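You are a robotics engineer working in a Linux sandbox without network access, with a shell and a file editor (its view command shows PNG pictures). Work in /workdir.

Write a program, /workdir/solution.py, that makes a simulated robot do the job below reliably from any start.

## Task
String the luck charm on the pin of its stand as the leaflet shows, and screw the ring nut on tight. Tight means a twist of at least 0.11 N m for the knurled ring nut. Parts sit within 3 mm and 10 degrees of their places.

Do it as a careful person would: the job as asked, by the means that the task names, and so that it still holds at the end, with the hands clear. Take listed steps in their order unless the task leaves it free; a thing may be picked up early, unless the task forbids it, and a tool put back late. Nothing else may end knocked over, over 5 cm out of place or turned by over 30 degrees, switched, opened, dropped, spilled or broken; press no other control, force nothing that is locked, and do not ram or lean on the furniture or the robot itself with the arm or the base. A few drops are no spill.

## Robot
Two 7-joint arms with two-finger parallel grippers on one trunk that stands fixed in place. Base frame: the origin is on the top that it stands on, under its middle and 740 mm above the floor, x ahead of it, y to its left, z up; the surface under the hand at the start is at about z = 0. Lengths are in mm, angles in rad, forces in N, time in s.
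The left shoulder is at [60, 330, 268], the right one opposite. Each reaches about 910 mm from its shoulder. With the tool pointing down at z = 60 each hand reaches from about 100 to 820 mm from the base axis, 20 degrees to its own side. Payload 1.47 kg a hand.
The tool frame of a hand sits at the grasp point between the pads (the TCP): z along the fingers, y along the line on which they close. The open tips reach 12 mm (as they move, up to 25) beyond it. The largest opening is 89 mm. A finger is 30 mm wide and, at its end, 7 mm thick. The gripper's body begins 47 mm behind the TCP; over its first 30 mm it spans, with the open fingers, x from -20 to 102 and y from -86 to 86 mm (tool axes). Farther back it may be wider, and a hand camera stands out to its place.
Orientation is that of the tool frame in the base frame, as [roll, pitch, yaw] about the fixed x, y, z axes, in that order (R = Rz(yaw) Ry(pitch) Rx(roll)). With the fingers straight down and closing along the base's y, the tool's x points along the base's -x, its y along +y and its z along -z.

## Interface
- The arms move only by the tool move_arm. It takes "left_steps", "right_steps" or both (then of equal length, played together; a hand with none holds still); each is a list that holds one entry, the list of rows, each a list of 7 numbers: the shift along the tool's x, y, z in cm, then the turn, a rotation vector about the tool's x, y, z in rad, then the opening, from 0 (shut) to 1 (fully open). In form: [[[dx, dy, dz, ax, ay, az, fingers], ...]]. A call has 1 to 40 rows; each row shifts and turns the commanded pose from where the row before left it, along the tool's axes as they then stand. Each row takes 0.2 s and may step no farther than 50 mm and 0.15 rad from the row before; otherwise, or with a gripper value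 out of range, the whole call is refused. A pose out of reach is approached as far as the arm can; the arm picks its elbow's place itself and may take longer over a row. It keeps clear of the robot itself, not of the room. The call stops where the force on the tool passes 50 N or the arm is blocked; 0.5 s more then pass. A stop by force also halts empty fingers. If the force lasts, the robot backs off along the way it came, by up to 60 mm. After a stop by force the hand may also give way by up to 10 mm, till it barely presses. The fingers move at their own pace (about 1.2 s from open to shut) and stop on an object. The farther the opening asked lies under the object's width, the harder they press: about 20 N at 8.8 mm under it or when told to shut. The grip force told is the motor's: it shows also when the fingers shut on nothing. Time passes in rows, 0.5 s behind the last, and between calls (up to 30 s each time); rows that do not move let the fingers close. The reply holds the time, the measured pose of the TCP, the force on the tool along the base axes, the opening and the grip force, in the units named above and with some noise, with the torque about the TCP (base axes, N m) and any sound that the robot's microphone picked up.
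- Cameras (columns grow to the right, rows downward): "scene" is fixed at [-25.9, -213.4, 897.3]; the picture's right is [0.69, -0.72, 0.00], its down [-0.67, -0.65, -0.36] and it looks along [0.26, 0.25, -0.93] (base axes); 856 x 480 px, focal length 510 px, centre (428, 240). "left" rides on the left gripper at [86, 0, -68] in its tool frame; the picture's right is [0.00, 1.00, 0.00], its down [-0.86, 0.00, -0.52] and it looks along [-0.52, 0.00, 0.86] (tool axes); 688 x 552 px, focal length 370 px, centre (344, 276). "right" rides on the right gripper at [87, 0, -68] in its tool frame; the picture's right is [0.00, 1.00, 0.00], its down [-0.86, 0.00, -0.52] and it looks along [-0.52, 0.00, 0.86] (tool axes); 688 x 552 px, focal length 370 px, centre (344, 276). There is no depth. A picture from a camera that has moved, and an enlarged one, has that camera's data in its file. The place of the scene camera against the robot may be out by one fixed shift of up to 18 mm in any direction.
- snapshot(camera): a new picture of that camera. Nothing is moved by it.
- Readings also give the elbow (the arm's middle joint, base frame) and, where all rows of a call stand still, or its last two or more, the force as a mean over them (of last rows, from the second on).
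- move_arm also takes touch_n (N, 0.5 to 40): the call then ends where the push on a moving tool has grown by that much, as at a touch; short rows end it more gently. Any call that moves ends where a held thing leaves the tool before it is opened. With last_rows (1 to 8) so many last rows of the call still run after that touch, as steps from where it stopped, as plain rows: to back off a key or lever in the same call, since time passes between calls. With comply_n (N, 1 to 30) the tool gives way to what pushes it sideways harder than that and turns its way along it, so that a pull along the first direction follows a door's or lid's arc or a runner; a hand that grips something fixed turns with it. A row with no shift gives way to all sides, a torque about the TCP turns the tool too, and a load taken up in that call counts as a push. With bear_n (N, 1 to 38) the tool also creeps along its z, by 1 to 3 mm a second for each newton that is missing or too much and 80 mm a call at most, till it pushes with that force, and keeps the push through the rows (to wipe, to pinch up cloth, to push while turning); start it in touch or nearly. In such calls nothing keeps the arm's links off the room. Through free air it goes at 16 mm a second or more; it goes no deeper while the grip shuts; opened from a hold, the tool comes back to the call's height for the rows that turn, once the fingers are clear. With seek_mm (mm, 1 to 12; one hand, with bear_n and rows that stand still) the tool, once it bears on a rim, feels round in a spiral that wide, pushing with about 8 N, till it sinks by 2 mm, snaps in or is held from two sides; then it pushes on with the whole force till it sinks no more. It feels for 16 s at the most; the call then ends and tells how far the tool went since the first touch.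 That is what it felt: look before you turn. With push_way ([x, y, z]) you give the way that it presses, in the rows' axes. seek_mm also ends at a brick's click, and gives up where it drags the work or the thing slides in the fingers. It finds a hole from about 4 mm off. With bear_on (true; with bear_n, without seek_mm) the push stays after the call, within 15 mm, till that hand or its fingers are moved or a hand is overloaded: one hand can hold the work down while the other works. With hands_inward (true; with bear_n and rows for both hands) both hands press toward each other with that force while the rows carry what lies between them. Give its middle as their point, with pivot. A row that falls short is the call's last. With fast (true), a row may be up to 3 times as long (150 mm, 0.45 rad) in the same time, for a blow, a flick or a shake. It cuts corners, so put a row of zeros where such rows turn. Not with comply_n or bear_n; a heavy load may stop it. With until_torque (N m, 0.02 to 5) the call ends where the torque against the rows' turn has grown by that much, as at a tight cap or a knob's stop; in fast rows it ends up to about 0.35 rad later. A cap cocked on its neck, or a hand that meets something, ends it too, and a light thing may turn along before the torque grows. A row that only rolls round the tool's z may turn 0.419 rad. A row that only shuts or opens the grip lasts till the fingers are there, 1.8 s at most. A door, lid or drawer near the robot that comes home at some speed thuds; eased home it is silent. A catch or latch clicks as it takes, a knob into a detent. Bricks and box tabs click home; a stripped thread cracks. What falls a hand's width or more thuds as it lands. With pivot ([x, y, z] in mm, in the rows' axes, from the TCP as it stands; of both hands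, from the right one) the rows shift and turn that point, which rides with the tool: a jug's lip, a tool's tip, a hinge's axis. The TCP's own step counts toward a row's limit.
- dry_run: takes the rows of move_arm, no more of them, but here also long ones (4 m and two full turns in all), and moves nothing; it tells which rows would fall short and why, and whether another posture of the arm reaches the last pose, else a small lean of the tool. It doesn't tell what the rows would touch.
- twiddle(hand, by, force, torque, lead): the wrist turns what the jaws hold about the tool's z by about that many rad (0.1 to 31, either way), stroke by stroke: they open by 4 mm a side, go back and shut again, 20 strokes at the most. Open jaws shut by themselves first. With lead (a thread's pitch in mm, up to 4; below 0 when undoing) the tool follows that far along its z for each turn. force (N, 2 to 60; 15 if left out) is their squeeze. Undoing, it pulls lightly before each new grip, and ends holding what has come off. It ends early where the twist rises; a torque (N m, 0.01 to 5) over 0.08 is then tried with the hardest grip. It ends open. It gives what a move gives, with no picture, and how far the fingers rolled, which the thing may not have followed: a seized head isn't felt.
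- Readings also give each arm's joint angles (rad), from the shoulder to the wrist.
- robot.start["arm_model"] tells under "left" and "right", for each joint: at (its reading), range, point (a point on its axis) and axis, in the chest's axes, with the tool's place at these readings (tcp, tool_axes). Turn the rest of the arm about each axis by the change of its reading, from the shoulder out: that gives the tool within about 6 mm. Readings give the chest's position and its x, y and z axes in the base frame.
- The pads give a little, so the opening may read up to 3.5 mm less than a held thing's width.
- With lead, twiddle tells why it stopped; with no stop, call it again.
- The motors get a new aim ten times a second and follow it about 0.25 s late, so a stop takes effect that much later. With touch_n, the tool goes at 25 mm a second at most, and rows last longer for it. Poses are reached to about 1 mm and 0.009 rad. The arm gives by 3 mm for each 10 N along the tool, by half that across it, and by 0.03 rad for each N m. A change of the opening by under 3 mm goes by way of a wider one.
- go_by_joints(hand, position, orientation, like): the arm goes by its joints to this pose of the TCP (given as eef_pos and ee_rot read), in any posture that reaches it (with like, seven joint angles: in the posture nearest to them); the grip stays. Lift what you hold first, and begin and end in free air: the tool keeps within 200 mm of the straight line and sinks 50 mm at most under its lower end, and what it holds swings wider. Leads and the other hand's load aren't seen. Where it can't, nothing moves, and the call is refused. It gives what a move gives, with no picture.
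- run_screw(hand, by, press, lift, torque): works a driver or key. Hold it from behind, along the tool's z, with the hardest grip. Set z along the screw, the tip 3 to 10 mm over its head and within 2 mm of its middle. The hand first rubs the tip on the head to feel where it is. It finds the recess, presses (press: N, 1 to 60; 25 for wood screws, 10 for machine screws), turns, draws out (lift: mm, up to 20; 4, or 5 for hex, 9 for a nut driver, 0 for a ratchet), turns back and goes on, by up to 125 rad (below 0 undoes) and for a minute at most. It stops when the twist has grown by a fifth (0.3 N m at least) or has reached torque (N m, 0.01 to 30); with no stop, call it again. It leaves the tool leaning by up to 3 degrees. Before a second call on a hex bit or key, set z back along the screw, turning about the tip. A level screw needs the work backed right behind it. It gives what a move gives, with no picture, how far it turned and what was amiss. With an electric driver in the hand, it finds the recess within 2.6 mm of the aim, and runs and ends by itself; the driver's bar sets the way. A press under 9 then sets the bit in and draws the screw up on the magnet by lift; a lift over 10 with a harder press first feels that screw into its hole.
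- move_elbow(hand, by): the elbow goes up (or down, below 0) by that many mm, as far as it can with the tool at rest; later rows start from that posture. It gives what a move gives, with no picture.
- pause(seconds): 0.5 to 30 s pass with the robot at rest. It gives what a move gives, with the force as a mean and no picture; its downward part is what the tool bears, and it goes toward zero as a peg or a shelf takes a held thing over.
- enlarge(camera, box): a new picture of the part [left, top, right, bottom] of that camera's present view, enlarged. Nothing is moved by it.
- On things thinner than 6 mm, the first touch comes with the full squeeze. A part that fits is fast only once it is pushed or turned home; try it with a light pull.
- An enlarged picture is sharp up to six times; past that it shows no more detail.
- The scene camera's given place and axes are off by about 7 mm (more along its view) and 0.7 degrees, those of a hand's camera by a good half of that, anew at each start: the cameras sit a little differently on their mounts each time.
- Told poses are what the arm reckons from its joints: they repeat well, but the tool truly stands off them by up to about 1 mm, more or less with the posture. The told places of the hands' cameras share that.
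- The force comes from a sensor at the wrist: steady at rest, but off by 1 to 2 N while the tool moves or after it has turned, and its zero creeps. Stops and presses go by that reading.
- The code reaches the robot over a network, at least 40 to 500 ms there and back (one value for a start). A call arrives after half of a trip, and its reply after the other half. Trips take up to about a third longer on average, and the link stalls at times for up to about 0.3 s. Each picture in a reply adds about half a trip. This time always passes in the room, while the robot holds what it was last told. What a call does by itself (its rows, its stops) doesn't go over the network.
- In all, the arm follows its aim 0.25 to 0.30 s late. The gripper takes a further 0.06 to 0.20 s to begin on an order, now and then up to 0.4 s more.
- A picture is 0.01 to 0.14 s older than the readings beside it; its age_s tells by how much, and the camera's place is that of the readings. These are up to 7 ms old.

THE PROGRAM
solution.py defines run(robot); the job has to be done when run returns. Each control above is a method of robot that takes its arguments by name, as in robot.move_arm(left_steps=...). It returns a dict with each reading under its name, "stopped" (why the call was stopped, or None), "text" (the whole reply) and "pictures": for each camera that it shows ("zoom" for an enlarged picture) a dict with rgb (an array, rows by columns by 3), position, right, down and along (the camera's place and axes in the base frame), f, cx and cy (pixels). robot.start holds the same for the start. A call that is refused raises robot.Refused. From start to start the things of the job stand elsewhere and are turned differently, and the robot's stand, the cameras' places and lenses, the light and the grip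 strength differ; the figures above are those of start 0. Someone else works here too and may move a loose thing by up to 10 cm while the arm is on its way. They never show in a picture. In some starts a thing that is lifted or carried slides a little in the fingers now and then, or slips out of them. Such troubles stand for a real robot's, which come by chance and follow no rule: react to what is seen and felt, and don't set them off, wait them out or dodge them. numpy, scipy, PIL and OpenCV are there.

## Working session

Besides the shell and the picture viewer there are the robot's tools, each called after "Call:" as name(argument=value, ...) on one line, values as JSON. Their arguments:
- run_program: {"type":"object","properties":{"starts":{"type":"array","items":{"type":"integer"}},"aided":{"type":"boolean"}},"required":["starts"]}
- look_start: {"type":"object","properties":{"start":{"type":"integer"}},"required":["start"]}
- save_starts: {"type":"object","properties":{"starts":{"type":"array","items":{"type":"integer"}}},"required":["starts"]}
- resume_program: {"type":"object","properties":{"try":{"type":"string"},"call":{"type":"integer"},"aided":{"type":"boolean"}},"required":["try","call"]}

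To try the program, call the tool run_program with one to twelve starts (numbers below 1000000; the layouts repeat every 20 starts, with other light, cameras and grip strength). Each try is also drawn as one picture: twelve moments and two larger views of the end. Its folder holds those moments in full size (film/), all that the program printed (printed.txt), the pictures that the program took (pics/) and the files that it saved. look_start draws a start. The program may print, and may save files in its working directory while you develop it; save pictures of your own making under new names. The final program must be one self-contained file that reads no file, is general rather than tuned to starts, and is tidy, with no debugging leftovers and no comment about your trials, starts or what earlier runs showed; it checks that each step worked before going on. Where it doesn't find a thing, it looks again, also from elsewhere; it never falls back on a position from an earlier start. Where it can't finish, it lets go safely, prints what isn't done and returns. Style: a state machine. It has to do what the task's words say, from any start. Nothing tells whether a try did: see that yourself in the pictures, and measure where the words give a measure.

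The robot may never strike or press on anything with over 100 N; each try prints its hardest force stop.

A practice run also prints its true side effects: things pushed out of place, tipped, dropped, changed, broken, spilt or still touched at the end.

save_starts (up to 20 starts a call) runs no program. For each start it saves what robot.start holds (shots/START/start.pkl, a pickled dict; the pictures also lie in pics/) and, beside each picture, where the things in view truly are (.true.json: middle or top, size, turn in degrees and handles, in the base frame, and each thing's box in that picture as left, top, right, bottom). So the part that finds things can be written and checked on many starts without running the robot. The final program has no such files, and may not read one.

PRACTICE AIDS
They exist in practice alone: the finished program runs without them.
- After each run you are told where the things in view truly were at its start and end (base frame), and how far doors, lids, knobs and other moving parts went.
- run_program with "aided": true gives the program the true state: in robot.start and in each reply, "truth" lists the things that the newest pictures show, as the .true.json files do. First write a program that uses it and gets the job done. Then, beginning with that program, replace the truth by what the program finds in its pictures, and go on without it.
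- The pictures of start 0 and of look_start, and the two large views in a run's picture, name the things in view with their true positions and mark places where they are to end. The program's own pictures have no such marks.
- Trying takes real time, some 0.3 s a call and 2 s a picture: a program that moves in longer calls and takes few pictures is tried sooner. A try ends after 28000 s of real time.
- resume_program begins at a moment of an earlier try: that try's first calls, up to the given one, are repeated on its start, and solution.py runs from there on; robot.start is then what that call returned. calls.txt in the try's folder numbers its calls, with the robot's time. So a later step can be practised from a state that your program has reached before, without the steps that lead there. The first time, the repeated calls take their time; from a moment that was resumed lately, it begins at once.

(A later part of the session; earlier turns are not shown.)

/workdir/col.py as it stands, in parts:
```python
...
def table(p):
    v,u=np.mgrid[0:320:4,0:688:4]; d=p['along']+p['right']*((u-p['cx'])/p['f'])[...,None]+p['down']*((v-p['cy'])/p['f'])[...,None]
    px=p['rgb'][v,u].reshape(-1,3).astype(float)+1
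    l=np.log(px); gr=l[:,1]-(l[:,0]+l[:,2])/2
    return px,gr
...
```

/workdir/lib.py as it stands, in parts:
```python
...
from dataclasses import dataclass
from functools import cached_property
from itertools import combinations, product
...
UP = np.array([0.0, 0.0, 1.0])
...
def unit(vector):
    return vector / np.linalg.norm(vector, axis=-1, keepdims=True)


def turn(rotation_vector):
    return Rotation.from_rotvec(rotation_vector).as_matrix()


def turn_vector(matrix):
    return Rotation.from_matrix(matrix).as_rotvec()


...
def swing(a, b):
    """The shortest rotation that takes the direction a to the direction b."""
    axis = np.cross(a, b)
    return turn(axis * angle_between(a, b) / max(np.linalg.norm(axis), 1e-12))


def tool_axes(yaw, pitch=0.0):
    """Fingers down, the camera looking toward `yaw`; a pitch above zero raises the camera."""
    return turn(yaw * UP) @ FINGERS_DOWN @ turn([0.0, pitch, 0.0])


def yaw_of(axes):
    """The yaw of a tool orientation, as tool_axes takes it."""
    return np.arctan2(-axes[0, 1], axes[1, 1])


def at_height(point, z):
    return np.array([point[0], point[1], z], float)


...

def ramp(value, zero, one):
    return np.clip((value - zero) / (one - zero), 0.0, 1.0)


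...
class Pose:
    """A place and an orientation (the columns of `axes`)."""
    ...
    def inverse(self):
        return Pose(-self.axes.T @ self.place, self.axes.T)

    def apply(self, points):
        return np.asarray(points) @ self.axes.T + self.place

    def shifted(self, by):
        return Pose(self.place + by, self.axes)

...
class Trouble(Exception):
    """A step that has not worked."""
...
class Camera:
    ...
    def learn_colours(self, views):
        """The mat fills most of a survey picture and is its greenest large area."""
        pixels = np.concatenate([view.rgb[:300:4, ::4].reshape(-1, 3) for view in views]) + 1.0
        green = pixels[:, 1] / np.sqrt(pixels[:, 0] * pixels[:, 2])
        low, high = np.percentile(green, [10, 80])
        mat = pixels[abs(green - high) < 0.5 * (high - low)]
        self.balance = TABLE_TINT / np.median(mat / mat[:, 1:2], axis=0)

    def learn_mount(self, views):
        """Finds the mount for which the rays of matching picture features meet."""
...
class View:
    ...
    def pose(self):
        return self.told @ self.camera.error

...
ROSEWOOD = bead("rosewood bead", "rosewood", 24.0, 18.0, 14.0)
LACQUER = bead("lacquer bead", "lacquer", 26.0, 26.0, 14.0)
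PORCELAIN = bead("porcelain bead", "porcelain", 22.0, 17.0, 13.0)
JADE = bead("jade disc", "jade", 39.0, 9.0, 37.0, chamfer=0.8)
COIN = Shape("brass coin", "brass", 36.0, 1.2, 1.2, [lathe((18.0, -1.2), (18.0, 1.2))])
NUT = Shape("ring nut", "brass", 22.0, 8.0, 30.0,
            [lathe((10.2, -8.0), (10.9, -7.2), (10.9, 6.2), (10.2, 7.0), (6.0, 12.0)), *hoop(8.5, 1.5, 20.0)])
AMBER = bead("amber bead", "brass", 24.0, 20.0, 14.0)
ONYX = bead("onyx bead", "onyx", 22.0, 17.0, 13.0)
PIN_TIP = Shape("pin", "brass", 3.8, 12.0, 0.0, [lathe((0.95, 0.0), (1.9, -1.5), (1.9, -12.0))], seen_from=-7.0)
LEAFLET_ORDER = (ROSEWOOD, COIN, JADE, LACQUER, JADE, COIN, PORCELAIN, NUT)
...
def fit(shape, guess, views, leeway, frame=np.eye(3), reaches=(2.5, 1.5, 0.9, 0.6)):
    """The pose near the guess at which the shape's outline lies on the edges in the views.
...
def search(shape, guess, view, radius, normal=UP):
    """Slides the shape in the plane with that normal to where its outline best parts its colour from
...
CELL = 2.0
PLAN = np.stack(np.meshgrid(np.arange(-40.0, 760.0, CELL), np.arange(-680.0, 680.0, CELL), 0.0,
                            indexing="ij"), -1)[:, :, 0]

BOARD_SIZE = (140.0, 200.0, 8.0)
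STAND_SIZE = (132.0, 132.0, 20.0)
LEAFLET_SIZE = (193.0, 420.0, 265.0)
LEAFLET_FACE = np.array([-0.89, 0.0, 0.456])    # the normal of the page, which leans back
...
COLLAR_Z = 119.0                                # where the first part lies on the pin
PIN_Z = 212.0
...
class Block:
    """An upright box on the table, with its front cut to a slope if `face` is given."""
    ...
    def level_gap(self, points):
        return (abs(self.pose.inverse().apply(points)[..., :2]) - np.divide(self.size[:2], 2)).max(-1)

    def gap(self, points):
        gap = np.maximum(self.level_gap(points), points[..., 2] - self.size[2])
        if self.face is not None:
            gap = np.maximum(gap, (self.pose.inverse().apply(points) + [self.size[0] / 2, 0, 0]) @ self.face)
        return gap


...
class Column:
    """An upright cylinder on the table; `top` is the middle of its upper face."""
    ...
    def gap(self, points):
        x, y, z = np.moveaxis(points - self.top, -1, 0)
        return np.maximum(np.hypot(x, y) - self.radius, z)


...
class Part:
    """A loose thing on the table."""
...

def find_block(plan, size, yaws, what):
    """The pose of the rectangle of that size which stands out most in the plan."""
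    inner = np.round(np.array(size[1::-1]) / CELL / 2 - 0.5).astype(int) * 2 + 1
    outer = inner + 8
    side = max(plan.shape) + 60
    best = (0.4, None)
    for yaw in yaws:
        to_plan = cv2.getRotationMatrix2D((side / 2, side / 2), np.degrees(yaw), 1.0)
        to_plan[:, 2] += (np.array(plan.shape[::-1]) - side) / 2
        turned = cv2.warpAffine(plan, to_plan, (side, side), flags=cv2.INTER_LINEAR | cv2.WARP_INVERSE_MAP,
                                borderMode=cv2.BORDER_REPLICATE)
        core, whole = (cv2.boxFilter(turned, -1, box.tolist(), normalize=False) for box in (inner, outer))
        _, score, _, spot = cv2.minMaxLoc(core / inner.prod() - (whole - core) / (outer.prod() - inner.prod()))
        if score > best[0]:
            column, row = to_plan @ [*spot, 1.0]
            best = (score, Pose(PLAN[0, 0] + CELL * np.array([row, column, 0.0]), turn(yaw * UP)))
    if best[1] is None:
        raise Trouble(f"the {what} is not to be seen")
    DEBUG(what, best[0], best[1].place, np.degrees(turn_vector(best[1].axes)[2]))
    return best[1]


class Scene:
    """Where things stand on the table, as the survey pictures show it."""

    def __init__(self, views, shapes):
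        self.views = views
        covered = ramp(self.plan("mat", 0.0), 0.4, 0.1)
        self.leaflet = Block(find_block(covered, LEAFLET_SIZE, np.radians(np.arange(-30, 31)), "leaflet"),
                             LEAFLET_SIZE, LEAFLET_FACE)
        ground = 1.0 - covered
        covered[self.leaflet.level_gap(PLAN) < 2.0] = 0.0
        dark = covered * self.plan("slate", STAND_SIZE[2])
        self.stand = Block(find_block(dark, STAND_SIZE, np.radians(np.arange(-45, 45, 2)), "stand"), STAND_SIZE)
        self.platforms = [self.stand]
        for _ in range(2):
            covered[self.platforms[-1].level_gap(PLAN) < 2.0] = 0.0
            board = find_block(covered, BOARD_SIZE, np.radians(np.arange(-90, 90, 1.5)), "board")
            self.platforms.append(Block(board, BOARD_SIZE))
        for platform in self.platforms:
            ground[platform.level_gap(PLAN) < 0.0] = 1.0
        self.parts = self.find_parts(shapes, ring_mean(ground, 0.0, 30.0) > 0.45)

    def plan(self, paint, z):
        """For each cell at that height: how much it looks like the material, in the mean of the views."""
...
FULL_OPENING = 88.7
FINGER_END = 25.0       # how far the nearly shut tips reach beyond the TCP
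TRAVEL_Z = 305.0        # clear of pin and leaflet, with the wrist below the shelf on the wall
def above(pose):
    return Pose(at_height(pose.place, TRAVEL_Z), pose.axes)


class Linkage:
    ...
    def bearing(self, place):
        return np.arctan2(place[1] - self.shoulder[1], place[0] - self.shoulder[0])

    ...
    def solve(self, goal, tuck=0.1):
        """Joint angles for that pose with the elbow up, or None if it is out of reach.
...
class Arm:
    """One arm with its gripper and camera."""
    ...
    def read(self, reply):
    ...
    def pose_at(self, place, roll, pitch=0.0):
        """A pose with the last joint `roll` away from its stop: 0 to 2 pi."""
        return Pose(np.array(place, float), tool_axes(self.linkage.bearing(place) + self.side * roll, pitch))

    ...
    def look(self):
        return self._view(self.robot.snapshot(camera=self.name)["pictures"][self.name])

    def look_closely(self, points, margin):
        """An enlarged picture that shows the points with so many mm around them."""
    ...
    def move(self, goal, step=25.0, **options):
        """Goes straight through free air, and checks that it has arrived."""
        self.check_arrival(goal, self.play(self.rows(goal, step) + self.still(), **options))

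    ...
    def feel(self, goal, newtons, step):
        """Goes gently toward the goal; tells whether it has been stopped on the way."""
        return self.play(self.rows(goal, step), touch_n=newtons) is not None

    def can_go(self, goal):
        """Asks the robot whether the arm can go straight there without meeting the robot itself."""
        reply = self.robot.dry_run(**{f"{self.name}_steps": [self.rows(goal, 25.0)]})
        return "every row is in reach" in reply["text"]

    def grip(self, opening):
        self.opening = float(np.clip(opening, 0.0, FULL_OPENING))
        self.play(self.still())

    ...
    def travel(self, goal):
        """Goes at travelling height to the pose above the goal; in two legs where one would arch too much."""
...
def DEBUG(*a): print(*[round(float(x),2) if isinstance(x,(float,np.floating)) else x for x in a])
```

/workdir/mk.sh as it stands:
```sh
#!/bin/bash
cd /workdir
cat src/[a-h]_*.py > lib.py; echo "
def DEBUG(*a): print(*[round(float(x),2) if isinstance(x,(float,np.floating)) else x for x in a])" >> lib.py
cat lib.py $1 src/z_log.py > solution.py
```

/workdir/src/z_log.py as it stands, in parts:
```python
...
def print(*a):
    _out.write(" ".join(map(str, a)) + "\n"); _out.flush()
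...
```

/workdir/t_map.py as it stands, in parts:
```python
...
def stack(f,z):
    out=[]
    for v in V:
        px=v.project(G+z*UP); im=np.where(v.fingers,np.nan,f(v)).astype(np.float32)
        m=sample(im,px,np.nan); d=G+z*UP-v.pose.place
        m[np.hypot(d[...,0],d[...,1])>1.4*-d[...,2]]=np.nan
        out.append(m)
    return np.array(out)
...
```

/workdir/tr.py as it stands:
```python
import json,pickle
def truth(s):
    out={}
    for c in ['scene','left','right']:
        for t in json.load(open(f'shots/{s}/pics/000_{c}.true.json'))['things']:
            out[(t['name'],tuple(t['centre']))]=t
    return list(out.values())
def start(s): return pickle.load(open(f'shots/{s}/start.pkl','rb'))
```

```bash
cd /workdir && python3 - <<'EOF'
s=open('src/d_scene.py').read()
a=s.index('def find_block('); b=s.index('class Scene:')
s=s[:a]+'''def find_block(plan, size, degrees, what):
    """The pose of the rectangle of that size which stands out most in the plan, at one of these turns."""
    inner = np.round(np.array(size[1::-1]) / CELL / 2 - 0.5).astype(int) * 2 + 1
    outer = inner + 8
    side = max(plan.shape)
    layers = np.dstack([plan, IN_REACH.astype(np.float32)])
    best = (0.4, None)
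    for degree in degrees:
        to_plan = cv2.getRotationMatrix2D((side / 2, side / 2), float(degree), 1.0)
        to_plan[:, 2] += (np.array(plan.shape[::-1]) - side) / 2
        turned, in_reach = cv2.split(cv2.warpAffine(layers, to_plan, (side, side), borderMode=cv2.BORDER_REPLICATE,
                                                    flags=cv2.INTER_LINEAR | cv2.WARP_INVERSE_MAP))
        core, whole = (cv2.boxFilter(turned, -1, box.tolist(), normalize=False) for box in (inner, outer))
        contrast = core / inner.prod() - (whole - core) / (outer.prod() - inner.prod())
        _, score, _, spot = cv2.minMaxLoc(in_reach * contrast)
        if score > best[0]:
            column, row = to_plan @ [*spot, 1.0]
            best = (score, Pose(PLAN[0, 0] + CELL * np.array([row, column, 0.0]), turn(np.radians(degree) * UP)))
    if best[1] is None:
        raise Trouble(f"the {what} is not to be seen")
    DEBUG(what, best[0], best[1].place, np.degrees(turn_vector(best[1].axes)[2]))
    return best[1]


'''+s[b:]
s=s.replace('''[:, :, 0]

''','''[:, :, 0]
IN_REACH = (PLAN[..., 0] > 40.0) & (PLAN[..., 0] < 700.0) & (abs(PLAN[..., 1]) < 520.0)

''',1)
s=s.replace('''find_block(covered, LEAFLET_SIZE, np.radians(np.arange(-30, 31)), "leaflet"),
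                             LEAFLET_SIZE''','''find_block(covered, LEAFLET_SIZE, range(-30, 31), "leaflet"), LEAFLET_SIZE''').replace("np.radians(np.arange(-45, 45, 2))","range(-45, 45, 2)").replace("np.radians(np.arange(-90, 90, 1.5))","np.arange(-90, 90, 1.5)").replace("0.0), 0.4, 0.1)","0.0), 0.3, 0.1)")
open('src/d_scene.py','w').write(s)
EOF
cat > src/f_grasp.py <<'EOF'

# --------------------------------------------------------------------------------- grasp planning

SLACK = 11.0        # how much wider than a part the fingers open
SQUEEZE = 10.0      # how much narrower than a part they are told to shut


def lattice(*spans):
    axes = [np.linspace(low, high, int(abs(high - low) / 10.0) + 2) for low, high in spans]
    return np.stack(np.meshgrid(*axes), -1).reshape(-1, 3)


def hand_points(opening):
    """Points that fill the hand, in the tool frame, and the room that each should have around it."""
    inner = opening / 2
    finger = np.concatenate([lattice((-15, 15), (inner, inner + 7), (5, FINGER_END)),
                             lattice((-15, 15), (inner, inner + 15), (-18, 0)),
                             lattice((-18, 18), (inner, inner + 40), (-47, -25))])
    points = np.concatenate([finger, finger * [1, -1, 1],
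                             lattice((-25, 25), (-inner - 42, inner + 42), (-47, -65)),     # body
                             lattice((-38, 38), (-52, 52), (-70, -75)),
                             lattice((-58, -35), (-28, 28), (-78, -120)),                   # cable box
                             lattice((72, 112), (-20, 20), (-54, -100)),                    # camera
                             lattice((35, 95), (-15, 15), (-98, -125))])                    # its strut
    return points, np.interp(points[:, 2], [-70.0, FINGER_END], [16.0, 5.0])


def roominess(tool, hand, obstacles):
    """How much of the room that it should have the hand gets at its tightest spot; 0 or less if it hits."""
    points = tool.apply(hand[0])
    gaps = np.min([obstacle.gap(points) for obstacle in obstacles], axis=0)
    return min(1.0, (np.minimum(gaps, points[:, 2] + 4.0) / hand[1]).min())


@dataclass
class Grasp:
    """A way to take a part: the tool's orientation, and how far along the tool's x the part sits."""
    arm: Arm
    axes: np.ndarray
    offset: float
    cost: float = 0.0

    def held_at(self, part, floor):
        """Where the part sits in the tool frame: as far in as the floor lets the tips' lower corner go."""
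        rise, _, drop = self.axes[2]
        spare = part.pose.place[2] - floor - 1.8 - (15.0 * abs(rise) + self.offset * rise)
        return np.array([self.offset, 0.0, FINGER_END - np.clip(spare / -drop, 0.0, min(9.0, part.shape.foot + 5.0))])

    def tool(self, part, floor):
        return Pose(part.pose.place - self.axes @ self.held_at(part, floor), self.axes)

    def resembles(self, other):
        return self.arm is other.arm and np.linalg.norm(turn_vector(self.axes.T @ other.axes)) < 0.2


def plan_grasp(part, scene, arms, failed):
    """The best grasp that has room and is in reach, unlike those that have failed."""
    floor = scene.floor(part.pose.place)
    hand = hand_points(part.shape.width + SLACK)
    obstacles = scene.obstacles(without=part)
    for arm in arms:
        obstacles += [Column(at_height(arm.linkage.shoulder, z), radius) for z, radius in ((15.0, 64.0), (340.0, 50.0))]
    obstacles = [obstacle for obstacle in obstacles if obstacle.gap(part.pose.place) < 200.0
                 and not (isinstance(obstacle, Block) and obstacle.size[2] <= floor)]
    grasps = []
    for yaw, pitch, offset in product(np.radians(np.arange(0, 360, 7.5)), np.arange(-8, 9) / 10, (-8, -4, 0, 4, 8)):
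        grasp = Grasp(None, tool_axes(yaw, pitch), offset)
        hole = grasp.axes.T @ part.pose.axis
        lean = np.arccos(np.clip(-hole[2] if part.shape is NUT else abs(hole[2]), -1.0, 1.0))
        if abs(hole[1]) > 0.35 or lean > 0.9:
            continue
        room = roominess(grasp.tool(part, floor), hand, obstacles)
        shallow = max(0.0, grasp.held_at(part, floor)[2] - 19.0)
        cost = 3.0 * (1 - room) ** 2 + abs(pitch) + lean + lean ** 2 + 3.0 * abs(hole[1]) + 0.02 * abs(offset) + 0.2 * shallow
        for arm in arms if room > 0.0 else ():
            across = max(0.0, 30.0 - arm.side * part.pose.place[1])
            roll = arm.side * (yaw - arm.linkage.bearing(part.pose.place)) % (2 * np.pi)
            grasps.append(Grasp(arm, grasp.axes, offset, cost + (across / 150.0) ** 2 + 0.02 * abs(roll - 2.0)))
    for grasp in sorted(grasps, key=lambda grasp: grasp.cost)[:1500]:
        tool, linkage = grasp.tool(part, floor), grasp.arm.linkage
        if (not any(grasp.resembles(other) for other in failed)
                and linkage.solve(tool, tuck=0.0) is not None and linkage.solve(above(tool)) is not None):
            return grasp
    raise Trouble(f"no hand can get at the {part.shape.name}")

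EOF
./mk.sh; cat > t_plan.py <<'EOF'
from lib import *
import lib,time
from tr import *
np.set_printoptions(precision=2,suppress=True,linewidth=200)
SH={'rosewood bead':ROSEWOOD,'lacquer bead':LACQUER,'porcelain bead':PORCELAIN,'large brass coin':COIN,'jade disc':JADE,'knurled ring nut':NUT,'amber bead':AMBER,'onyx bead':ONYX}
class R: pass
for i in range(20):
    r=R(); r.start=start(i); arms=[Arm(r,h) for h in('left','right')]; T=truth(i)
    if i==7: T.append(dict(name='rosewood bead',centre=[77,-17,9],yaw=0,foot_top_z=[0,18]))
    S=Scene.__new__(Scene); S.platforms=[]; S.parts=[]
    for t in T:
        P=Pose(at_height(t['centre'],0),turn(np.radians(t['yaw']+90)*UP))
        if 'leaflet' in t['name']: S.leaflet=Block(P,LEAFLET_SIZE,LEAFLET_FACE)
        elif 'stand' in t['name']: S.stand=Block(P,STAND_SIZE); S.platforms.append(S.stand)
        elif 'board' in t['name']: S.platforms.append(Block(P,BOARD_SIZE))
        else: sh=SH[t['name']]; S.parts.append(Part(sh,Pose(at_height(t['centre'],t['foot_top_z'][0]+sh.foot),np.eye(3))))
    out=[]
    for p in S.parts:
        if p.shape in (AMBER,ONYX): continue
        t=time.time()
        try: g=plan_grasp(p,S,arms,[])
        except Trouble as e: out.append(str(e)); continue
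        if g.cost>0.3: out.append('%s %s y%.1f p%.1f o%d c%.1f'%(p.shape.name[:4],g.arm.name[0],yaw_of(g.axes),np.arcsin(g.axes[2,0]),g.offset,g.cost))
    print(i,round(time.time()-t,1),' | '.join(out))
EOF
python3 t_plan.py
```

```text
0 1.9 porc l y1.8 p-0.4 o8 c1.5
1 10.2 bras r y-2.0 p-0.2 o0 c0.4 | ring r y-2.5 p-0.3 o8 c1.2
2 0.8 
3 1.9 
4 2.0 rose l y2.0 p-0.1 o-8 c0.6 | ring r y-0.7 p0.1 o0 c1.9
5 1.2 porc r y-0.9 p0.0 o0 c1.6
6 1.5 ring r y3.1 p0.0 o-4 c0.3
7 1.7 bras r y-0.5 p0.4 o-4 c1.1 | bras r y-2.6 p-0.4 o8 c1.1 | rose r y3.0 p-0.4 o-8 c4.4
8 7.1 rose r y-1.7 p-0.2 o0 c0.8 | ring r y-1.8 p-0.2 o8 c0.8
9 1.3 rose l y3.1 p-0.3 o8 c1.0 | lacq l y0.9 p0.2 o0 c1.7 | porc l y-2.9 p-0.2 o0 c0.9
10 2.8 rose l y1.7 p-0.6 o8 c3.6 | lacq l y2.7 p-0.3 o0 c0.7 | bras r y-2.6 p-0.2 o-4 c0.6 | ring r y-0.0 p0.4 o-8 c2.1
11 1.3 porc r y-1.7 p0.0 o0 c0.3
12 1.5 
13 2.5 rose l y-2.6 p-0.2 o0 c0.9 | bras r y-0.1 p0.2 o4 c0.7 | bras r y-2.0 p-0.4 o8 c1.1 | porc r y-0.8 p0.0 o-8 c0.8
14 1.5 rose l y0.1 p0.2 o-8 c0.6 | bras r y-2.4 p-0.2 o-4 c0.5
15 4.0 ring r y2.9 p-0.1 o0 c0.5
16 3.3 porc l y3.1 p-0.1 o-4 c0.5 | ring r y-1.8 p-0.1 o0 c0.5
17 2.5 ring l y0.8 p0.3 o0 c1.6
18 1.4 
19 1.9 ring r y-0.0 p-0.1 o8 c0.5
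```

```bash
cd /workdir && cat > src/g_job.py <<'EOF'

# ---------------------------------------------------------------------------------------- the job

# Where a hand takes its survey pictures: x, y toward its own side, roll of the last joint, pitch.
SURVEY_STATIONS = ((300, 330, 0.7, 0.3), (300, 130, 0.7, 0.0), (280, 30, 1.0, 0.5),
                   (320, 120, 2.4, 0.5), (350, 230, 3.6, 0.4), (300, 330, 4.9, 0.5))
# Where the hole is tried, about the measured tip of the pin: along the tool's x and y.
PROBES = ((0, 0), (1.8, 0), (-1.8, 0), (0, 1.8), (0, -1.8), (3.6, 0), (-3.6, 0))
TIGHT = 0.11            # N m, what the task asks of the nut
TIGHTENING = 0.16       # N m, what the wrist is told to give
THREAD_PITCH = 1.0


class State(Enum):
    SURVEY = auto()
    APPROACH = auto()
    PICK = auto()
    CARRY = auto()
    THREAD = auto()
    INSPECT = auto()
    TIGHTEN = auto()
    RECOVER = auto()
    WITHDRAW = auto()
    DONE = auto()


class Job:
    """The state machine: each state is a method that returns the next state or raises Trouble."""

    def __init__(self, robot):
        self.robot = robot
        self.arms = [Arm(robot, "right"), Arm(robot, "left")]
        self.arm = self.arms[0]     # the arm at work
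        self.scene = None
        self.strung = 0             # how many parts are known to be on the pin
        self.part = None            # the part that is being fetched
        self.grasp = None
        self.failed_grasps = []
        self.held = None            # the pose of that part in the tool frame, while it is held
        self.pin = None             # the tip of the pin, as the arm at work has measured it

    def run(self):
        state = State.SURVEY
        while state is not State.DONE:
            DEBUG("STATE", state.name, self.shape.name)
            self.robot.tag = state.name + " " + self.shape.name
            state = getattr(self, state.name.lower())()

    @property
    def shape(self):
        return LEAFLET_ORDER[self.strung]

    # States

    def survey(self):
        """Both hands look over the table."""
        views = []
        for arm in self.arms:
            self.park(arm)
        for arm in self.arms:
            own = []
            for x, y, roll, pitch in SURVEY_STATIONS:
                arm.travel(arm.pose_at([x, arm.side * y, TRAVEL_Z], roll, pitch))
                own.append(arm.look())
            if self.scene is None:
                arm.camera.learn_colours(own)
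                arm.camera.learn_mount(own)
                DEBUG(arm.name, arm.camera.balance, arm.camera.error.place, turn_vector(arm.camera.error.axes) * 1000)
            views += own
        self.scene = Scene(views, LEAFLET_ORDER[self.strung:] + (AMBER, ONYX))
        return State.APPROACH

    def approach(self):
        """The open hand goes to just above the next part, and measures it."""
        parts = [part for part in self.scene.parts if part.shape is self.shape]
        if not parts:
            raise Trouble(f"no {self.shape.name} is to be seen")
        self.part = part = min(parts, key=lambda part: self.scene.stand.gap(part.pose.place))
        self.grasp = plan_grasp(part, self.scene, self.arms, self.failed_grasps)
        DEBUG("grasp", self.grasp.arm.name, part.pose.place, yaw_of(self.grasp.axes), np.arcsin(self.grasp.axes[2, 0]), self.grasp.offset, self.grasp.cost)
        arm = self.work_with(self.grasp.arm)
        floor = self.scene.floor(part.pose.place)
        tool = self.grasp.tool(part, floor)
        arm.travel(tool)
        arm.opening = part.shape.width + SLACK
        if not arm.can_go(tool):
            self.failed_grasps.append(self.grasp)
            return State.APPROACH
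        views = []
        for height in (170.0, 50.0):
            arm.move(self.grasp.tool(part, floor).shifted(height * UP), touch_n=10.0)
            views.append(arm.look_closely(part.pose.place, part.shape.width / 2 + 22.0))
            pose, contrast = search(part.shape, part.pose, views[-1], 10.0)
            part.pose, share = fit(part.shape, pose, views[-1:], (5.0, 5.0, 0.01, 0.001, 0.001, 1.0))
            DEBUG("seen", part.pose.place, contrast, share)
            if contrast < 0.3:
                raise Trouble(f"the {part.shape.name} is not where it was")
        return State.PICK

    def pick(self):
        """The fingers go down round the part, shut and lift it."""
        arm, part = self.arm, self.part
        tool = self.grasp.tool(part, self.scene.floor(part.pose.place))
        arm.move(tool.shifted(42.0 * UP))
        arm.move(tool.shifted(6.0 * UP), touch_n=6.0)
        arm.move(tool, step=1.5, touch_n=4.0)
        view = arm.look_closely(part.pose.place, part.shape.width / 2 + 14.0)
        arm.grip(part.shape.width - SQUEEZE)
        if not -4.5 < arm.width - part.shape.width < 2.0:
            raise Trouble(f"the fingers have not shut on the {part.shape.name}")
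        self.held = arm.tool.inverse() @ part.pose
        DEBUG("expected", self.held.place, self.held.axis)
        self.scene.parts.remove(part)
        self.measure_held()
        arm.move(arm.tool.shifted(20.0 * UP), step=4.0)
        return State.CARRY

    def carry(self):
        """The part goes to the stand, where the hand measures the tip of the pin from two sides."""
        arm = self.arm
        self.pin = at_height(self.scene.stand.pose.place, PIN_Z)
        self.yaw = self.plan_yaw()
        self.find_pin(self.over_pin(0.0).axes)
        return State.THREAD

    def thread(self):
        """The hole feels for the pin; then the part goes down it and is let go."""
        arm, shape = self.arm, self.shape
        seat = COLLAR_Z + sum(below.foot + below.top for below in LEAFLET_ORDER[:self.strung]) - PIN_Z
        arm.move(self.over_pin(25.0))
        for probe in PROBES:
            self.measure_held()
            aside = tool_axes(self.yaw) @ [*probe, 0.0]
            for height in (9.0, 6.0, 3.5):
                arm.move(self.over_pin(height).shifted(aside), step=6.0)
                DEBUG("miss", arm.tool.place - self.over_pin(height).shifted(aside).place, turn_vector(arm.tool.axes.T @ self.over_pin(height).axes) * 1000)
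            arm.look_closely(self.pin, 30)
            arm.feel(arm.tool.shifted(-10.0 * UP), 2.5, 0.6)
            depth = self.over_pin(0.0).place[2] - arm.tool.place[2]
            DEBUG("depth", depth)
            arm.look_closely(self.pin, 30)
            if depth > 4.0 or shape is NUT:
                break
            arm.move(arm.tool.shifted(8.0 * UP))
        else:
            raise Trouble(f"the {shape.name} does not go on the pin")
        if shape is NUT:
            return State.TIGHTEN
        lowest = arm.tool.apply(hand_points(shape.width)[0][:60])[:, 2].min() - self.pin[2]
        room = (arm.tool.inverse().apply(self.pin)[2] + 42.0) / -arm.tool.axes[2, 2]
        way = min(-seat - depth, lowest - seat - 2.0, room)
        if way > 1.0:
            arm.feel(arm.tool.shifted(-way * UP), 5.0, 2.0)
        arm.look()
        arm.grip(shape.width + SLACK)
        self.held = None
        return State.INSPECT

    def inspect(self):
        arm = self.arm
        arm.move(Pose(at_height(arm.tool.place, 260), arm.tool.axes))
        arm.grip(FULL_OPENING)
        arm.look_closely([self.pin, at_height(self.pin, COLLAR_Z)], 25.0)
        self.strung += 1
        self.failed_grasps = []
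        return State.APPROACH

    def tighten(self):
        arm = self.arm
        for _ in range(3):
            reply = self.robot.twiddle(hand=arm.name, by=25.0, force=15.0, torque=TIGHTENING, lead=THREAD_PITCH)
            arm.read(reply)
            arm.look_closely(self.pin, 35)
            if reply["stopped"]:
                break
        return State.WITHDRAW

    def withdraw(self):
        self.arm.grip(60)
        self.arm.rise()
        return State.DONE

    # Steps that the states share

    def park(self, arm):
        out = max(abs(arm.linkage.shoulder[1]), arm.side * self.scene.stand.pose.place[1] + 330.0 if self.scene else 0.0)
        spot = arm.pose_at([300.0, arm.side * out, TRAVEL_Z], 0.7, 0.3)
        if np.linalg.norm(arm.tool.place - spot.place) > 10.0:
            arm.travel(spot)

    def work_with(self, arm):
        self.arm = arm
        self.park(next(other for other in self.arms if other is not arm))
        return arm

    def over_pin(self, height, yaw=None):
        """The pose of the tool at which the held part stands upright, so high over the tip of the pin."""
        axes = tool_axes(self.yaw if yaw is None else yaw) @ swing(self.held.axis, -UP)
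        return Pose(self.pin + (height + self.shape.foot) * UP - axes @ self.held.place, axes)

    def plan_yaw(self):
        """A yaw at which the hand has room at the pin, as near as can be to how it stands."""
        arm = self.arm
        hand, obstacles = hand_points(50.0), self.scene.obstacles()[:2]
        for roll in sorted(np.arange(1.2, 5.3, 0.4), key=lambda roll: abs(roll - np.pi - arm.joints[6])):
            yaw = arm.linkage.bearing(self.pin) + arm.side * roll
            tool = self.over_pin(-70.0, yaw)
            if (roominess(tool, hand, obstacles) >= 1.0 and arm.linkage.solve(tool, tuck=0.0) is not None
                    and arm.linkage.solve(above(tool)) is not None):
                return yaw
        raise Trouble(f"the {arm.name} hand has no room at the pin")

    def find_pin(self, axes):
        arm, views, tips = self.arm, [], []
        for across in (35.0, -35.0):
            station = Pose(self.pin - axes @ [15.0, across, 70.0], axes)
            if not views:
                arm.travel(station)
            arm.move(station)
            views.append(arm.look_closely(self.pin - 4.0 * UP, 16.0))
            guess, contrast = search(PIN_TIP, Pose(self.pin, np.eye(3)), views[-1], 9.0)
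            tip, share = fit(PIN_TIP, guess, views[-1:], (3.0, 3.0, 0.01, 0.001, 0.001, 0.001), reaches=(1.0, 0.6, 0.4))
            DEBUG("pin", tip.place, contrast, share)
            if contrast < 0.3:
                raise Trouble("the pin is not where it was")
            tips.append(tip.place)
        self.pin, apart = meeting_point([view.pose.place for view in views], tips)
        DEBUG("PIN", self.pin, apart)

    def measure_held(self):
        arm, shape = self.arm, self.shape
        if arm.width < shape.width - 6.0:
            raise Trouble(f"the {shape.name} has slipped out of the fingers")
        view = arm.look_closely((arm.tool @ self.held).apply([[0, 0, -shape.foot], [0, 0, shape.top]]), shape.width / 2 + 5.0)
        pose = view.tool @ self.held
        guess, contrast = search(shape, pose, view, 6.0, unit(view.pose.place - pose.place))
        pose, share = fit(shape, guess, [view], (3.0, 3.0, 3.0, 0.03, 0.1, 0.3), view.tool.axes)
        held = view.tool.inverse() @ pose
        DEBUG("held", held.place, held.axis, contrast, share)
        self.held = Pose(held.place, self.held.axes)


def run(robot):
    Job(robot).run()
EOF
python3 - <<'EOF'
s=open('/workdir/src/a_base.py').read()
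s=s.replace("from functools","from enum import Enum, auto\nfrom functools")
s=s.replace('''def ramp(''','''def meeting_point(origins, targets):
    """Where the rays from the origins through the targets come nearest to each other, and by how much they miss it."""
    across = [np.eye(3) - np.outer(ray, ray) for ray in unit(np.subtract(targets, origins))]
    point = np.linalg.solve(sum(across), sum(a @ origin for a, origin in zip(across, origins)))
    return point, max(np.linalg.norm(a @ (point - origin)) for a, origin in zip(across, origins))


def ramp(''')
open('/workdir/src/a_base.py','w').write(s)
EOF
./mk.sh; python3 - <<'EOF'
from lg import *
import lib,time
from lib import *
L,A,V=views('007_start7',lib)
t=time.time(); S=Scene(V,LEAFLET_ORDER+(AMBER,ONYX)); print(time.time()-t)
EOF
```

```text
leaflet 0.57 [189.5    5.08   0.  ] 3.0
Traceback (most recent call last):
  File "<stdin>", line 5, in <module>
  File "/workdir/lib.py", line 539, in __init__
    self.stand = Block(find_block(dark, STAND_SIZE, range(-45, 45, 2), "stand"), STAND_SIZE)
                       ~~~~~~~~~~^^^^^^^^^^^^^^^^^^^^^^^^^^^^^^^^^^^^^^^^^^^^^^
  File "/workdir/lib.py", line 524, in find_block
    raise Trouble(f"the {what} is not to be seen")
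lib.Trouble: the stand is not to be seen
```

```bash
cd /workdir && python3 - <<'EOF'
s=open('src/d_scene.py').read()
a=s.index('        covered = ramp('); b=s.index('        for platform in self.platforms:\n            ground')
s=s[:a]+'''        ground = ramp(self.plan("mat", 0.0), 0.08, 0.2)
        covered = 1.0 - ground
        dark = covered * self.plan("slate", STAND_SIZE[2])
        self.stand = Block(find_block(dark, STAND_SIZE, range(-45, 45, 2), "stand"), STAND_SIZE)
        covered[self.stand.level_gap(PLAN) < 2.0] = 0.0
        self.platforms = [self.stand]
        for _ in range(2):
            board = Block(find_block(covered, BOARD_SIZE, np.arange(-90, 90, 1.5), "board"), BOARD_SIZE)
            covered[board.level_gap(PLAN) < 2.0] = 0.0
            self.platforms.append(board)
        self.leaflet = Block(find_block(covered, LEAFLET_SIZE, range(-30, 31), "leaflet"), LEAFLET_SIZE, LEAFLET_FACE)
'''+s[b:]
open('src/d_scene.py','w').write(s)
EOF
./mk.sh; python3 - <<'EOF' | head -4
from lg import *
import lib,time
from lib import *
L,A,V=views('007_start7',lib)
t=time.time(); S=Scene(V,LEAFLET_ORDER+(AMBER,ONYX)); print(time.time()-t)
EOF
```

```text
stand 0.81 [ 187.32 -123.13    0.  ] -3.0
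board 0.86 [202. 100.   0.] 0.0
board 0.78 [ 220. -316.    0.] 0.0
leaflet 0.58 [ 420.14 -107.07    0.  ] -1.0
```

Call:
run_program(starts=[2,12], aided=true)

```text
start 2: the program crashed; ended at 529 s after 342 calls; force stops 0; side effects: none; picture: runs/008_start2/film.png
truly, at the start (base frame, mm): stringing stand middle [283.0, 37.0, 106.0], turned -74.0 degrees; rosewood bead middle [371.0, 311.0, 17.0], turned -154.0 degrees; large brass coin middle [335.0, -100.0, 19.0], turned -90.0 degrees; jade disc middle [405.0, -100.0, 23.0], turned -90.0 degrees; lacquer bead middle [382.0, 264.0, 21.0], turned -97.0 degrees; jade disc middle [405.0, -175.0, 23.0], turned -90.0 degrees; large brass coin middle [335.0, -175.0, 19.0], turned -90.0 degrees; porcelain bead middle [358.0, 218.0, 17.0], turned -173.0 degrees; knurled ring nut middle [451.0, -316.0, 19.0], turned 81.0 degrees; luck charm leaflet middle [565.0, 109.0, 133.0], turned -87.0 degrees; amber bead middle [398.0, 188.0, 18.0], turned -81.0 degrees; bead board middle [353.0, 247.0, 4.0], turned -81.0 degrees; onyx bead middle [308.0, 306.0, 17.0], turned -81.0 degrees; coin board middle [370.0, -165.0, 11.0], turned -90.0 degrees
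truly, at the end (base frame, mm): stringing stand middle [283.0, 37.0, 106.0], turned -74.0 degrees; large brass coin middle [283.0, 37.0, 137.0], turned -80.0 degrees; jade disc middle [283.0, 37.0, 143.0], turned -66.0 degrees; lacquer bead middle [283.0, 37.0, 160.0], turned -140.0 degrees; jade disc middle [283.0, 37.0, 178.0], turned -56.0 degrees; large brass coin middle [283.0, 37.0, 183.0], turned -63.0 degrees; porcelain bead middle [259.0, 19.0, 34.0], turned 100.0 degrees; knurled ring nut middle [500.0, -278.0, 19.0], turned 82.0 degrees; coin board middle [371.0, -165.0, 11.0], turned -90.0 degrees; onyx bead middle [308.0, 306.0, 17.0], turned -81.0 degrees; bead board middle [353.0, 247.0, 4.0], turned -81.0 degrees; amber bead middle [398.0, 188.0, 18.0], turned -81.0 degrees; luck charm leaflet middle [565.0, 109.0, 133.0], turned -87.0 degrees
Traceback (most recent call last):
  File "solution.py", line 1141, in run
    try: _run(_Proxy(robot))
         ~~~~^^^^^^^^^^^^^^^
  File "solution.py", line 1100, in run
    Job(robot).run()
    ~~~~~~~~~~~~~~^^
  File "solution.py", line 903, in run
    state = getattr(self, state.name.lower())()
  File "solution.py", line 953, in approach
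    raise Trouble(f"the {part.shape.name} is not where it was")
<run_path>.Trouble: the ring nut is not where it was

start 12: the program crashed; ended at 279 s after 231 calls; force stops 0; side effects: ch jade is still touched; picture: runs/008_start12/film.png
truly, at the start (base frame, mm): stringing stand middle [296.0, -56.0, 106.0], turned -95.0 degrees; rosewood bead middle [266.0, 142.0, 9.0], turned -92.0 degrees; large brass coin middle [335.0, -200.0, 19.0], turned -90.0 degrees; jade disc middle [405.0, -200.0, 23.0], turned -90.0 degrees; lacquer bead middle [410.0, 274.0, 13.0], turned -74.0 degrees; jade disc middle [405.0, -275.0, 23.0], turned -90.0 degrees; large brass coin middle [335.0, -275.0, 19.0], turned -90.0 degrees; porcelain bead middle [258.0, 59.0, 9.0], turned -85.0 degrees; knurled ring nut middle [356.0, -397.0, 19.0], turned 20.0 degrees; amber bead middle [405.0, 70.0, 18.0], turned -90.0 degrees; luck charm leaflet middle [566.0, -48.0, 133.0], turned -87.0 degrees; bead board middle [370.0, 135.0, 4.0], turned -90.0 degrees; onyx bead middle [335.0, 200.0, 17.0], turned -90.0 degrees; coin board middle [370.0, -265.0, 11.0], turned -90.0 degrees
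truly, at the end (base frame, mm): stringing stand middle [296.0, -56.0, 106.0], turned -95.0 degrees; rosewood bead middle [296.0, -56.0, 127.0], turned -137.0 degrees; large brass coin middle [296.0, -57.0, 137.0], turned -66.0 degrees; jade disc middle [297.0, -60.0, 224.0], turned -52.0 degrees; lacquer bead middle [410.0, 274.0, 13.0], turned -74.0 degrees; jade disc middle [405.0, -275.0, 23.0], turned -90.0 degrees; large brass coin middle [335.0, -275.0, 19.0], turned -90.0 degrees; porcelain bead middle [258.0, 59.0, 9.0], turned -85.0 degrees; amber bead middle [405.0, 70.0, 18.0], turned -90.0 degrees; luck charm leaflet middle [566.0, -48.0, 133.0], turned -87.0 degrees; bead board middle [370.0, 135.0, 4.0], turned -90.0 degrees; coin board middle [370.0, -265.0, 11.0], turned -90.0 degrees; onyx bead middle [335.0, 200.0, 17.0], turned -90.0 degrees
Traceback (most recent call last):
  File "solution.py", line 1141, in run
    try: _run(_Proxy(robot))
         ~~~~^^^^^^^^^^^^^^^
  File "solution.py", line 1100, in run
    Job(robot).run()
    ~~~~~~~~~~~~~~^^
  File "solution.py", line 903, in run
    state = getattr(self, state.name.lower())()
  File "solution.py", line 1002, in thread
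    raise Trouble(f"the {shape.name} does not go on the pin")
<run_path>.Trouble: the jade disc does not go on the pin
```

```bash
cd /workdir; grep -v -E "^   #|^miss|^pin|STATE (PICK|CARRY|THREAD|INSP)" runs/008_start2/out.txt | cut -c1-110 | head -130 | sed -e 's/  */ /g' | paste -sd'|' | sed -e 's/|STATE/\nSTATE/g'; echo; grep -v -E "^   #|^miss|^pin|STATE (PICK|CARRY|THREAD|INSP)" runs/008_start12/out.txt | cut -c1-110 | sed -e 's/  */ /g' | head -66| paste -sd'|' | sed -e 's/|STATE/\nSTATE/g'
```

```text
STATE SURVEY rosewood bead|right [0.92 1. 1.07] [-0.41 -0.82 -2.01] [15.15 -3.12 -1.51]|left [0.91 1. 1.1 ] [-2.27 2.82 -0.25] [-2.12 3.54 2.41]|stand 0.78 [281.84 36.75 0. ] 17.0|board 0.88 [353.12 247.98 0. ] 9.0|board 0.79 [ 370. -166. 0.] 0.0|leaflet 0.58 [566.58 108.96 0. ] 3.0|jade disc 0.82 [ 408. -176. 0.]|jade disc 0.8 [ 408. -100. 0.]|brass coin 0.99 [ 336. -176. 0.]|brass coin 0.99 [ 336. -100. 0.]|lacquer bead 0.91 [384. 264. 0.]|rosewood bead 0.88 [372. 310. 0.]|amber bead 0.93 [ 450. -314. 0.]|porcelain bead 0.92 [358. 218. 0.]|ring nut 0.92 [398. 188. 0.]|onyx bead 0.77 [308. 304. 0.]|brightness [ 450. -314. 0.] [0.81 0.97 1.22 1.76]|brightness [398. 188. 0.] [1.14 1.39 1.69 1.92]
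STATE APPROACH rosewood bead|grasp left [372. 310. 17.] 1.96 0.0 0 0.0|seen [372.1 310.48 17. ] 0.84 0.56|seen [372.03 310.61 17. ] 0.88 0.65|expected [-0.17 0.24 17.8 ] [-0. -0. -1.]|held [-0.12 -0.78 16.05] [ 0.03 -0.01 -1. ] 0.71 0.68|PIN [283.6 36.37 210.74] 1.07|held [ 1.48 -0.8 14.77] [ 0. -0.01 -1. ] 0.64 0.61|depth -2.89|held [ 1.54 -0.83 14.71] [ 0. -0.01 -1. ] 0.7 0.6|depth 6.85
STATE APPROACH brass coin|grasp right [ 336. -100. 19.2] -1.96 0.0 0 0.01|seen [335.43 -99.52 19.2 ] 1.0 1.0|seen [334.59 -99.63 19.2 ] 1.0 1.0|expected [-0.68 -0.32 18.6 ] [ 0.01 0.01 -1. ]|held [-3.1 -0.17 18.82] [ 0. 0. -1.] 0.9 0.87|PIN [282.69 36.79 212.46] 0.05|held [-3.06 -0.17 22.5 ] [-0.01 -0. -1. ] 0.8 0.85|depth 0.68|held [-3.14 -0.19 22.58] [-0.01 -0. -1. ] 0.84 0.84|depth 0.77|held [-3.21 -0.18 22.66] [-0.01 -0. -1. ] 0.81 0.83|depth 7.54
STATE APPROACH jade disc|grasp right [ 408. -100. 22.5] -1.44 0.0 0 0.0|seen [ 405.55 -100.01 22.5 ] 0.98 0.9|seen [ 405.39 -100.33 22.5 ] 0.99 0.95|expected [ 0.44 0.25 16.2 ] [-0. -0. -1.]|held [-0.4 -0.14 15.69] [-0.04 -0.01 -1. ] 0.87 0.95|PIN [283.42 36.65 213.15] 0.07|held [-0.53 -0.11 15.76] [-0.04 -0.01 -1. ] 0.84 0.97|depth 2.81|held [-0.53 -0.12 15.77] [-0.04 -0.01 -1. ] 0.82 0.98|depth 1.12|held [-0.54 -0.11 15.78] [-0.04 -0.01 -1. ] 0.83 0.98|depth 5.93
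STATE APPROACH lacquer bead|grasp left [384. 264. 21.] 1.83 0.0 0 0.0|seen [382.79 263.44 21. ] 0.67 0.5|seen [382.64 263.8 21. ] 0.83 0.66|expected [-0.4 0.57 16.4 ] [-0. -0. -1.]|held [ 0.49 -0.71 14.06] [ 0.02 -0.01 -1. ] 0.73 0.67|PIN [283.82 36.95 209.44] 0.95|held [ 0.69 -0.57 14.21] [-0.02 -0.02 -1. ] 0.73 0.72|depth -3.64|held [ 0.68 -0.57 14.16] [-0.01 -0.02 -1. ] 0.73 0.63|depth 6.5
STATE APPROACH jade disc|grasp right [ 408. -176. 22.5] -1.57 0.0 0 0.0|seen [ 405.37 -174.69 22.5 ] 0.99 0.89|seen [ 405.21 -174.99 22.5 ] 0.99 0.95|expected [-0.19 0.67 15.8 ] [-0. -0. -1.]|held [-1.76 -0.14 15.46] [-0.04 0. -1. ] 0.65 0.88|PIN [283.48 36.47 212.8 ] 0.02|held [-1.78 -0.14 15.41] [-0.04 0. -1. ] 0.82 0.96|depth 6.81
STATE APPROACH brass coin|grasp right [ 336. -176. 19.2] -1.44 0.0 0 0.0|seen [ 335.58 -174.92 19.2 ] 1.0 1.0|seen [ 335.24 -175.3 19.2 ] 1.0 1.0|expected [ 0.31 -1.04 18.19] [-0.01 0.01 -1. ]|held [-1.32 -0.15 18.37] [-0.01 -0. -1. ] 0.96 0.9|PIN [283.44 36.31 210.82] 0.88|held [-1.48 -0.14 18.47] [-0.01 -0. -1. ] 0.89 0.87|depth -0.72|held [-1.37 -0.16 18.37] [-0.01 -0. -1. ] 0.89 0.88|depth -0.92|held [-1.47 -0.17 18.47] [-0.01 -0. -1. ] 0.9 0.89|depth 6.48
STATE APPROACH porcelain bead|grasp left [358. 218. 16.5] 1.7 0.0 0 0.0|seen [358.73 218.16 16.5 ] 0.99 0.89|seen [358.58 218.58 16.5 ] 0.81 0.72|expected [-0.11 0.39 18. ] [ 0.01 -0. -1. ]|held [-0.58 -0.89 16.85] [ 0.06 -0. -1. ] 0.54 0.6|PIN [275.42 30.91 223.65] 5.11|held [ 3.79 -0.97 13.19] [-0.01 -0.01 -1. ] 0.36 0.7|depth 6.92
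STATE APPROACH ring nut|grasp right [ 450. -314. 8.] -1.96 0.0 0 0.0|seen [ 451.39 -316.84 8. ] 0.52 0.38|seen [ 446.76 -302.61 8. ] 0.0 0.0|Traceback (most recent call last):| File "solution.py", line 1141, in run| try: _run(_Proxy(robot))| ~~~~^^^^^^^^^^^^^^^| File "solution.py", line 1100, in run| Job(robot).run()| ~~~~~~~~~~~~~~^^| File "solution.py", line 903, in run| state = getattr(self, state.name.lower())()| File "solution.py", line 953, in approach| raise Trouble(f"the {part.shape.name} is not where it was")|<run_path>.Trouble: the ring nut is not where it was|

STATE SURVEY rosewood bead|right [0.94 1. 1.17] [-1.77 0.43 -2.91] [-7.05 5.91 5.15]|left [0.92 1. 1.1 ] [-0.23 1.49 -1.19] [ 1.27 1.25 -0.58]|stand 0.77 [295. -54.54 0. ] -5.0|board 0.86 [374.43 136.42 0. ] 1.5|board 0.76 [ 370. -266. 0.] 0.0|leaflet 0.53 [569.76 -46.71 0. ] 2.0|jade disc 0.84 [ 408. -276. 0.]|jade disc 0.8 [ 408. -200. 0.]|brass coin 0.99 [ 336. -276. 0.]|brass coin 0.98 [ 338. -200. 0.]|lacquer bead 0.96 [412. 274. 0.]|rosewood bead 0.9 [268. 142. 0.]|amber bead 0.92 [408. 70. 0.]|porcelain bead 0.98 [260. 60. 0.]|ring nut 0.87 [ 358. -394. 0.]|onyx bead 0.74 [336. 202. 0.]|brightness [408. 70. 0.] [1.38 1.66 1.86 2. ]|brightness [ 358. -394. 0.] [0.77 0.9 1.09 1.53]
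STATE APPROACH rosewood bead|grasp left [268. 142. 9.] 1.31 0.0 0 0.0|seen [266.42 142.31 9. ] 0.95 0.73|seen [266.29 143.01 9. ] 0.95 0.74|expected [-0.72 0.29 17.8 ] [-0. 0. -1.]|held [-0.93 0.37 17.22] [ 0.05 0. -1. ] 0.66 0.7|PIN [295.96 -55.87 212.34] 0.09|held [ 2.6 0.35 14.36] [-0. 0. -1.] 0.64 0.64|depth -1.19|held [ 2.89 0.33 14.1 ] [-0.01 0. -1. ] 0.76 0.64|depth -1.75|held [ 3.03 0.32 14. ] [-0.01 0. -1. ] 0.73 0.64|depth -2.95|held [ 3.53 0.31 13.58] [-0.01 0. -1. ] 0.72 0.6|depth -3.37|held [ 3.62 0.32 13.48] [-0.01 0. -1. ] 0.77 0.63|depth -3.67|held [ 3.38 0.32 13.69] [-0.01 0. -1. ] 0.77 0.62|depth 6.84
STATE APPROACH brass coin|grasp right [ 338. -200. 19.2] -1.96 0.0 0 0.01|seen [ 337.07 -198.48 19.2 ] 1.0 1.0|seen [ 337.08 -198.02 19.2 ] 1.0 1.0|expected [-0.3 -0.59 19.6 ] [ 0. 0. -1.]|held [-2. 1.08 20.3 ] [-0.01 -0.01 -1. ] 0.85 0.83|PIN [296.64 -54.37 210.02] 0.95|held [-1.93 1.07 20.19] [-0.01 -0. -1. ] 0.86 0.85|depth -1.29|held [-2.06 1.07 20.33] [-0. -0.01 -1. ] 0.78 0.75|depth -1.15|held [-2.08 1.07 20.36] [-0. -0.01 -1. ] 0.79 0.77|depth 6.58
STATE APPROACH jade disc|grasp right [ 408. -200. 22.5] -1.7 0.0 0 0.0|seen [ 406.92 -198.32 22.5 ] 0.99 0.87|seen [ 406.81 -197.86 22.5 ] 0.98 0.9|expected [-0.04 -0.14 15.9 ] [-0.01 -0. -1. ]|held [-1.45 1.12 16.24] [-0.05 -0.01 -1. ] 0.7 0.96|PIN [297.32 -53.06 204.22] 2.88|held [-0.61 1.15 15.22] [ 0.01 -0.09 -1. ] 0.79 0.93|depth 1.94|held [-0.56 1.15 15.18] [ 0.01 -0.09 -1. ] 0.83 0.92|depth -5.7|held [-0.26 1.19 13.75] [ 0.21 -0.1 -0.97] 0.5 0.88|depth -0.33|held [-0.17 1.22 13.65] [ 0.21 -0.09 -0.97] 0.48 0.87|depth -7.33
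```

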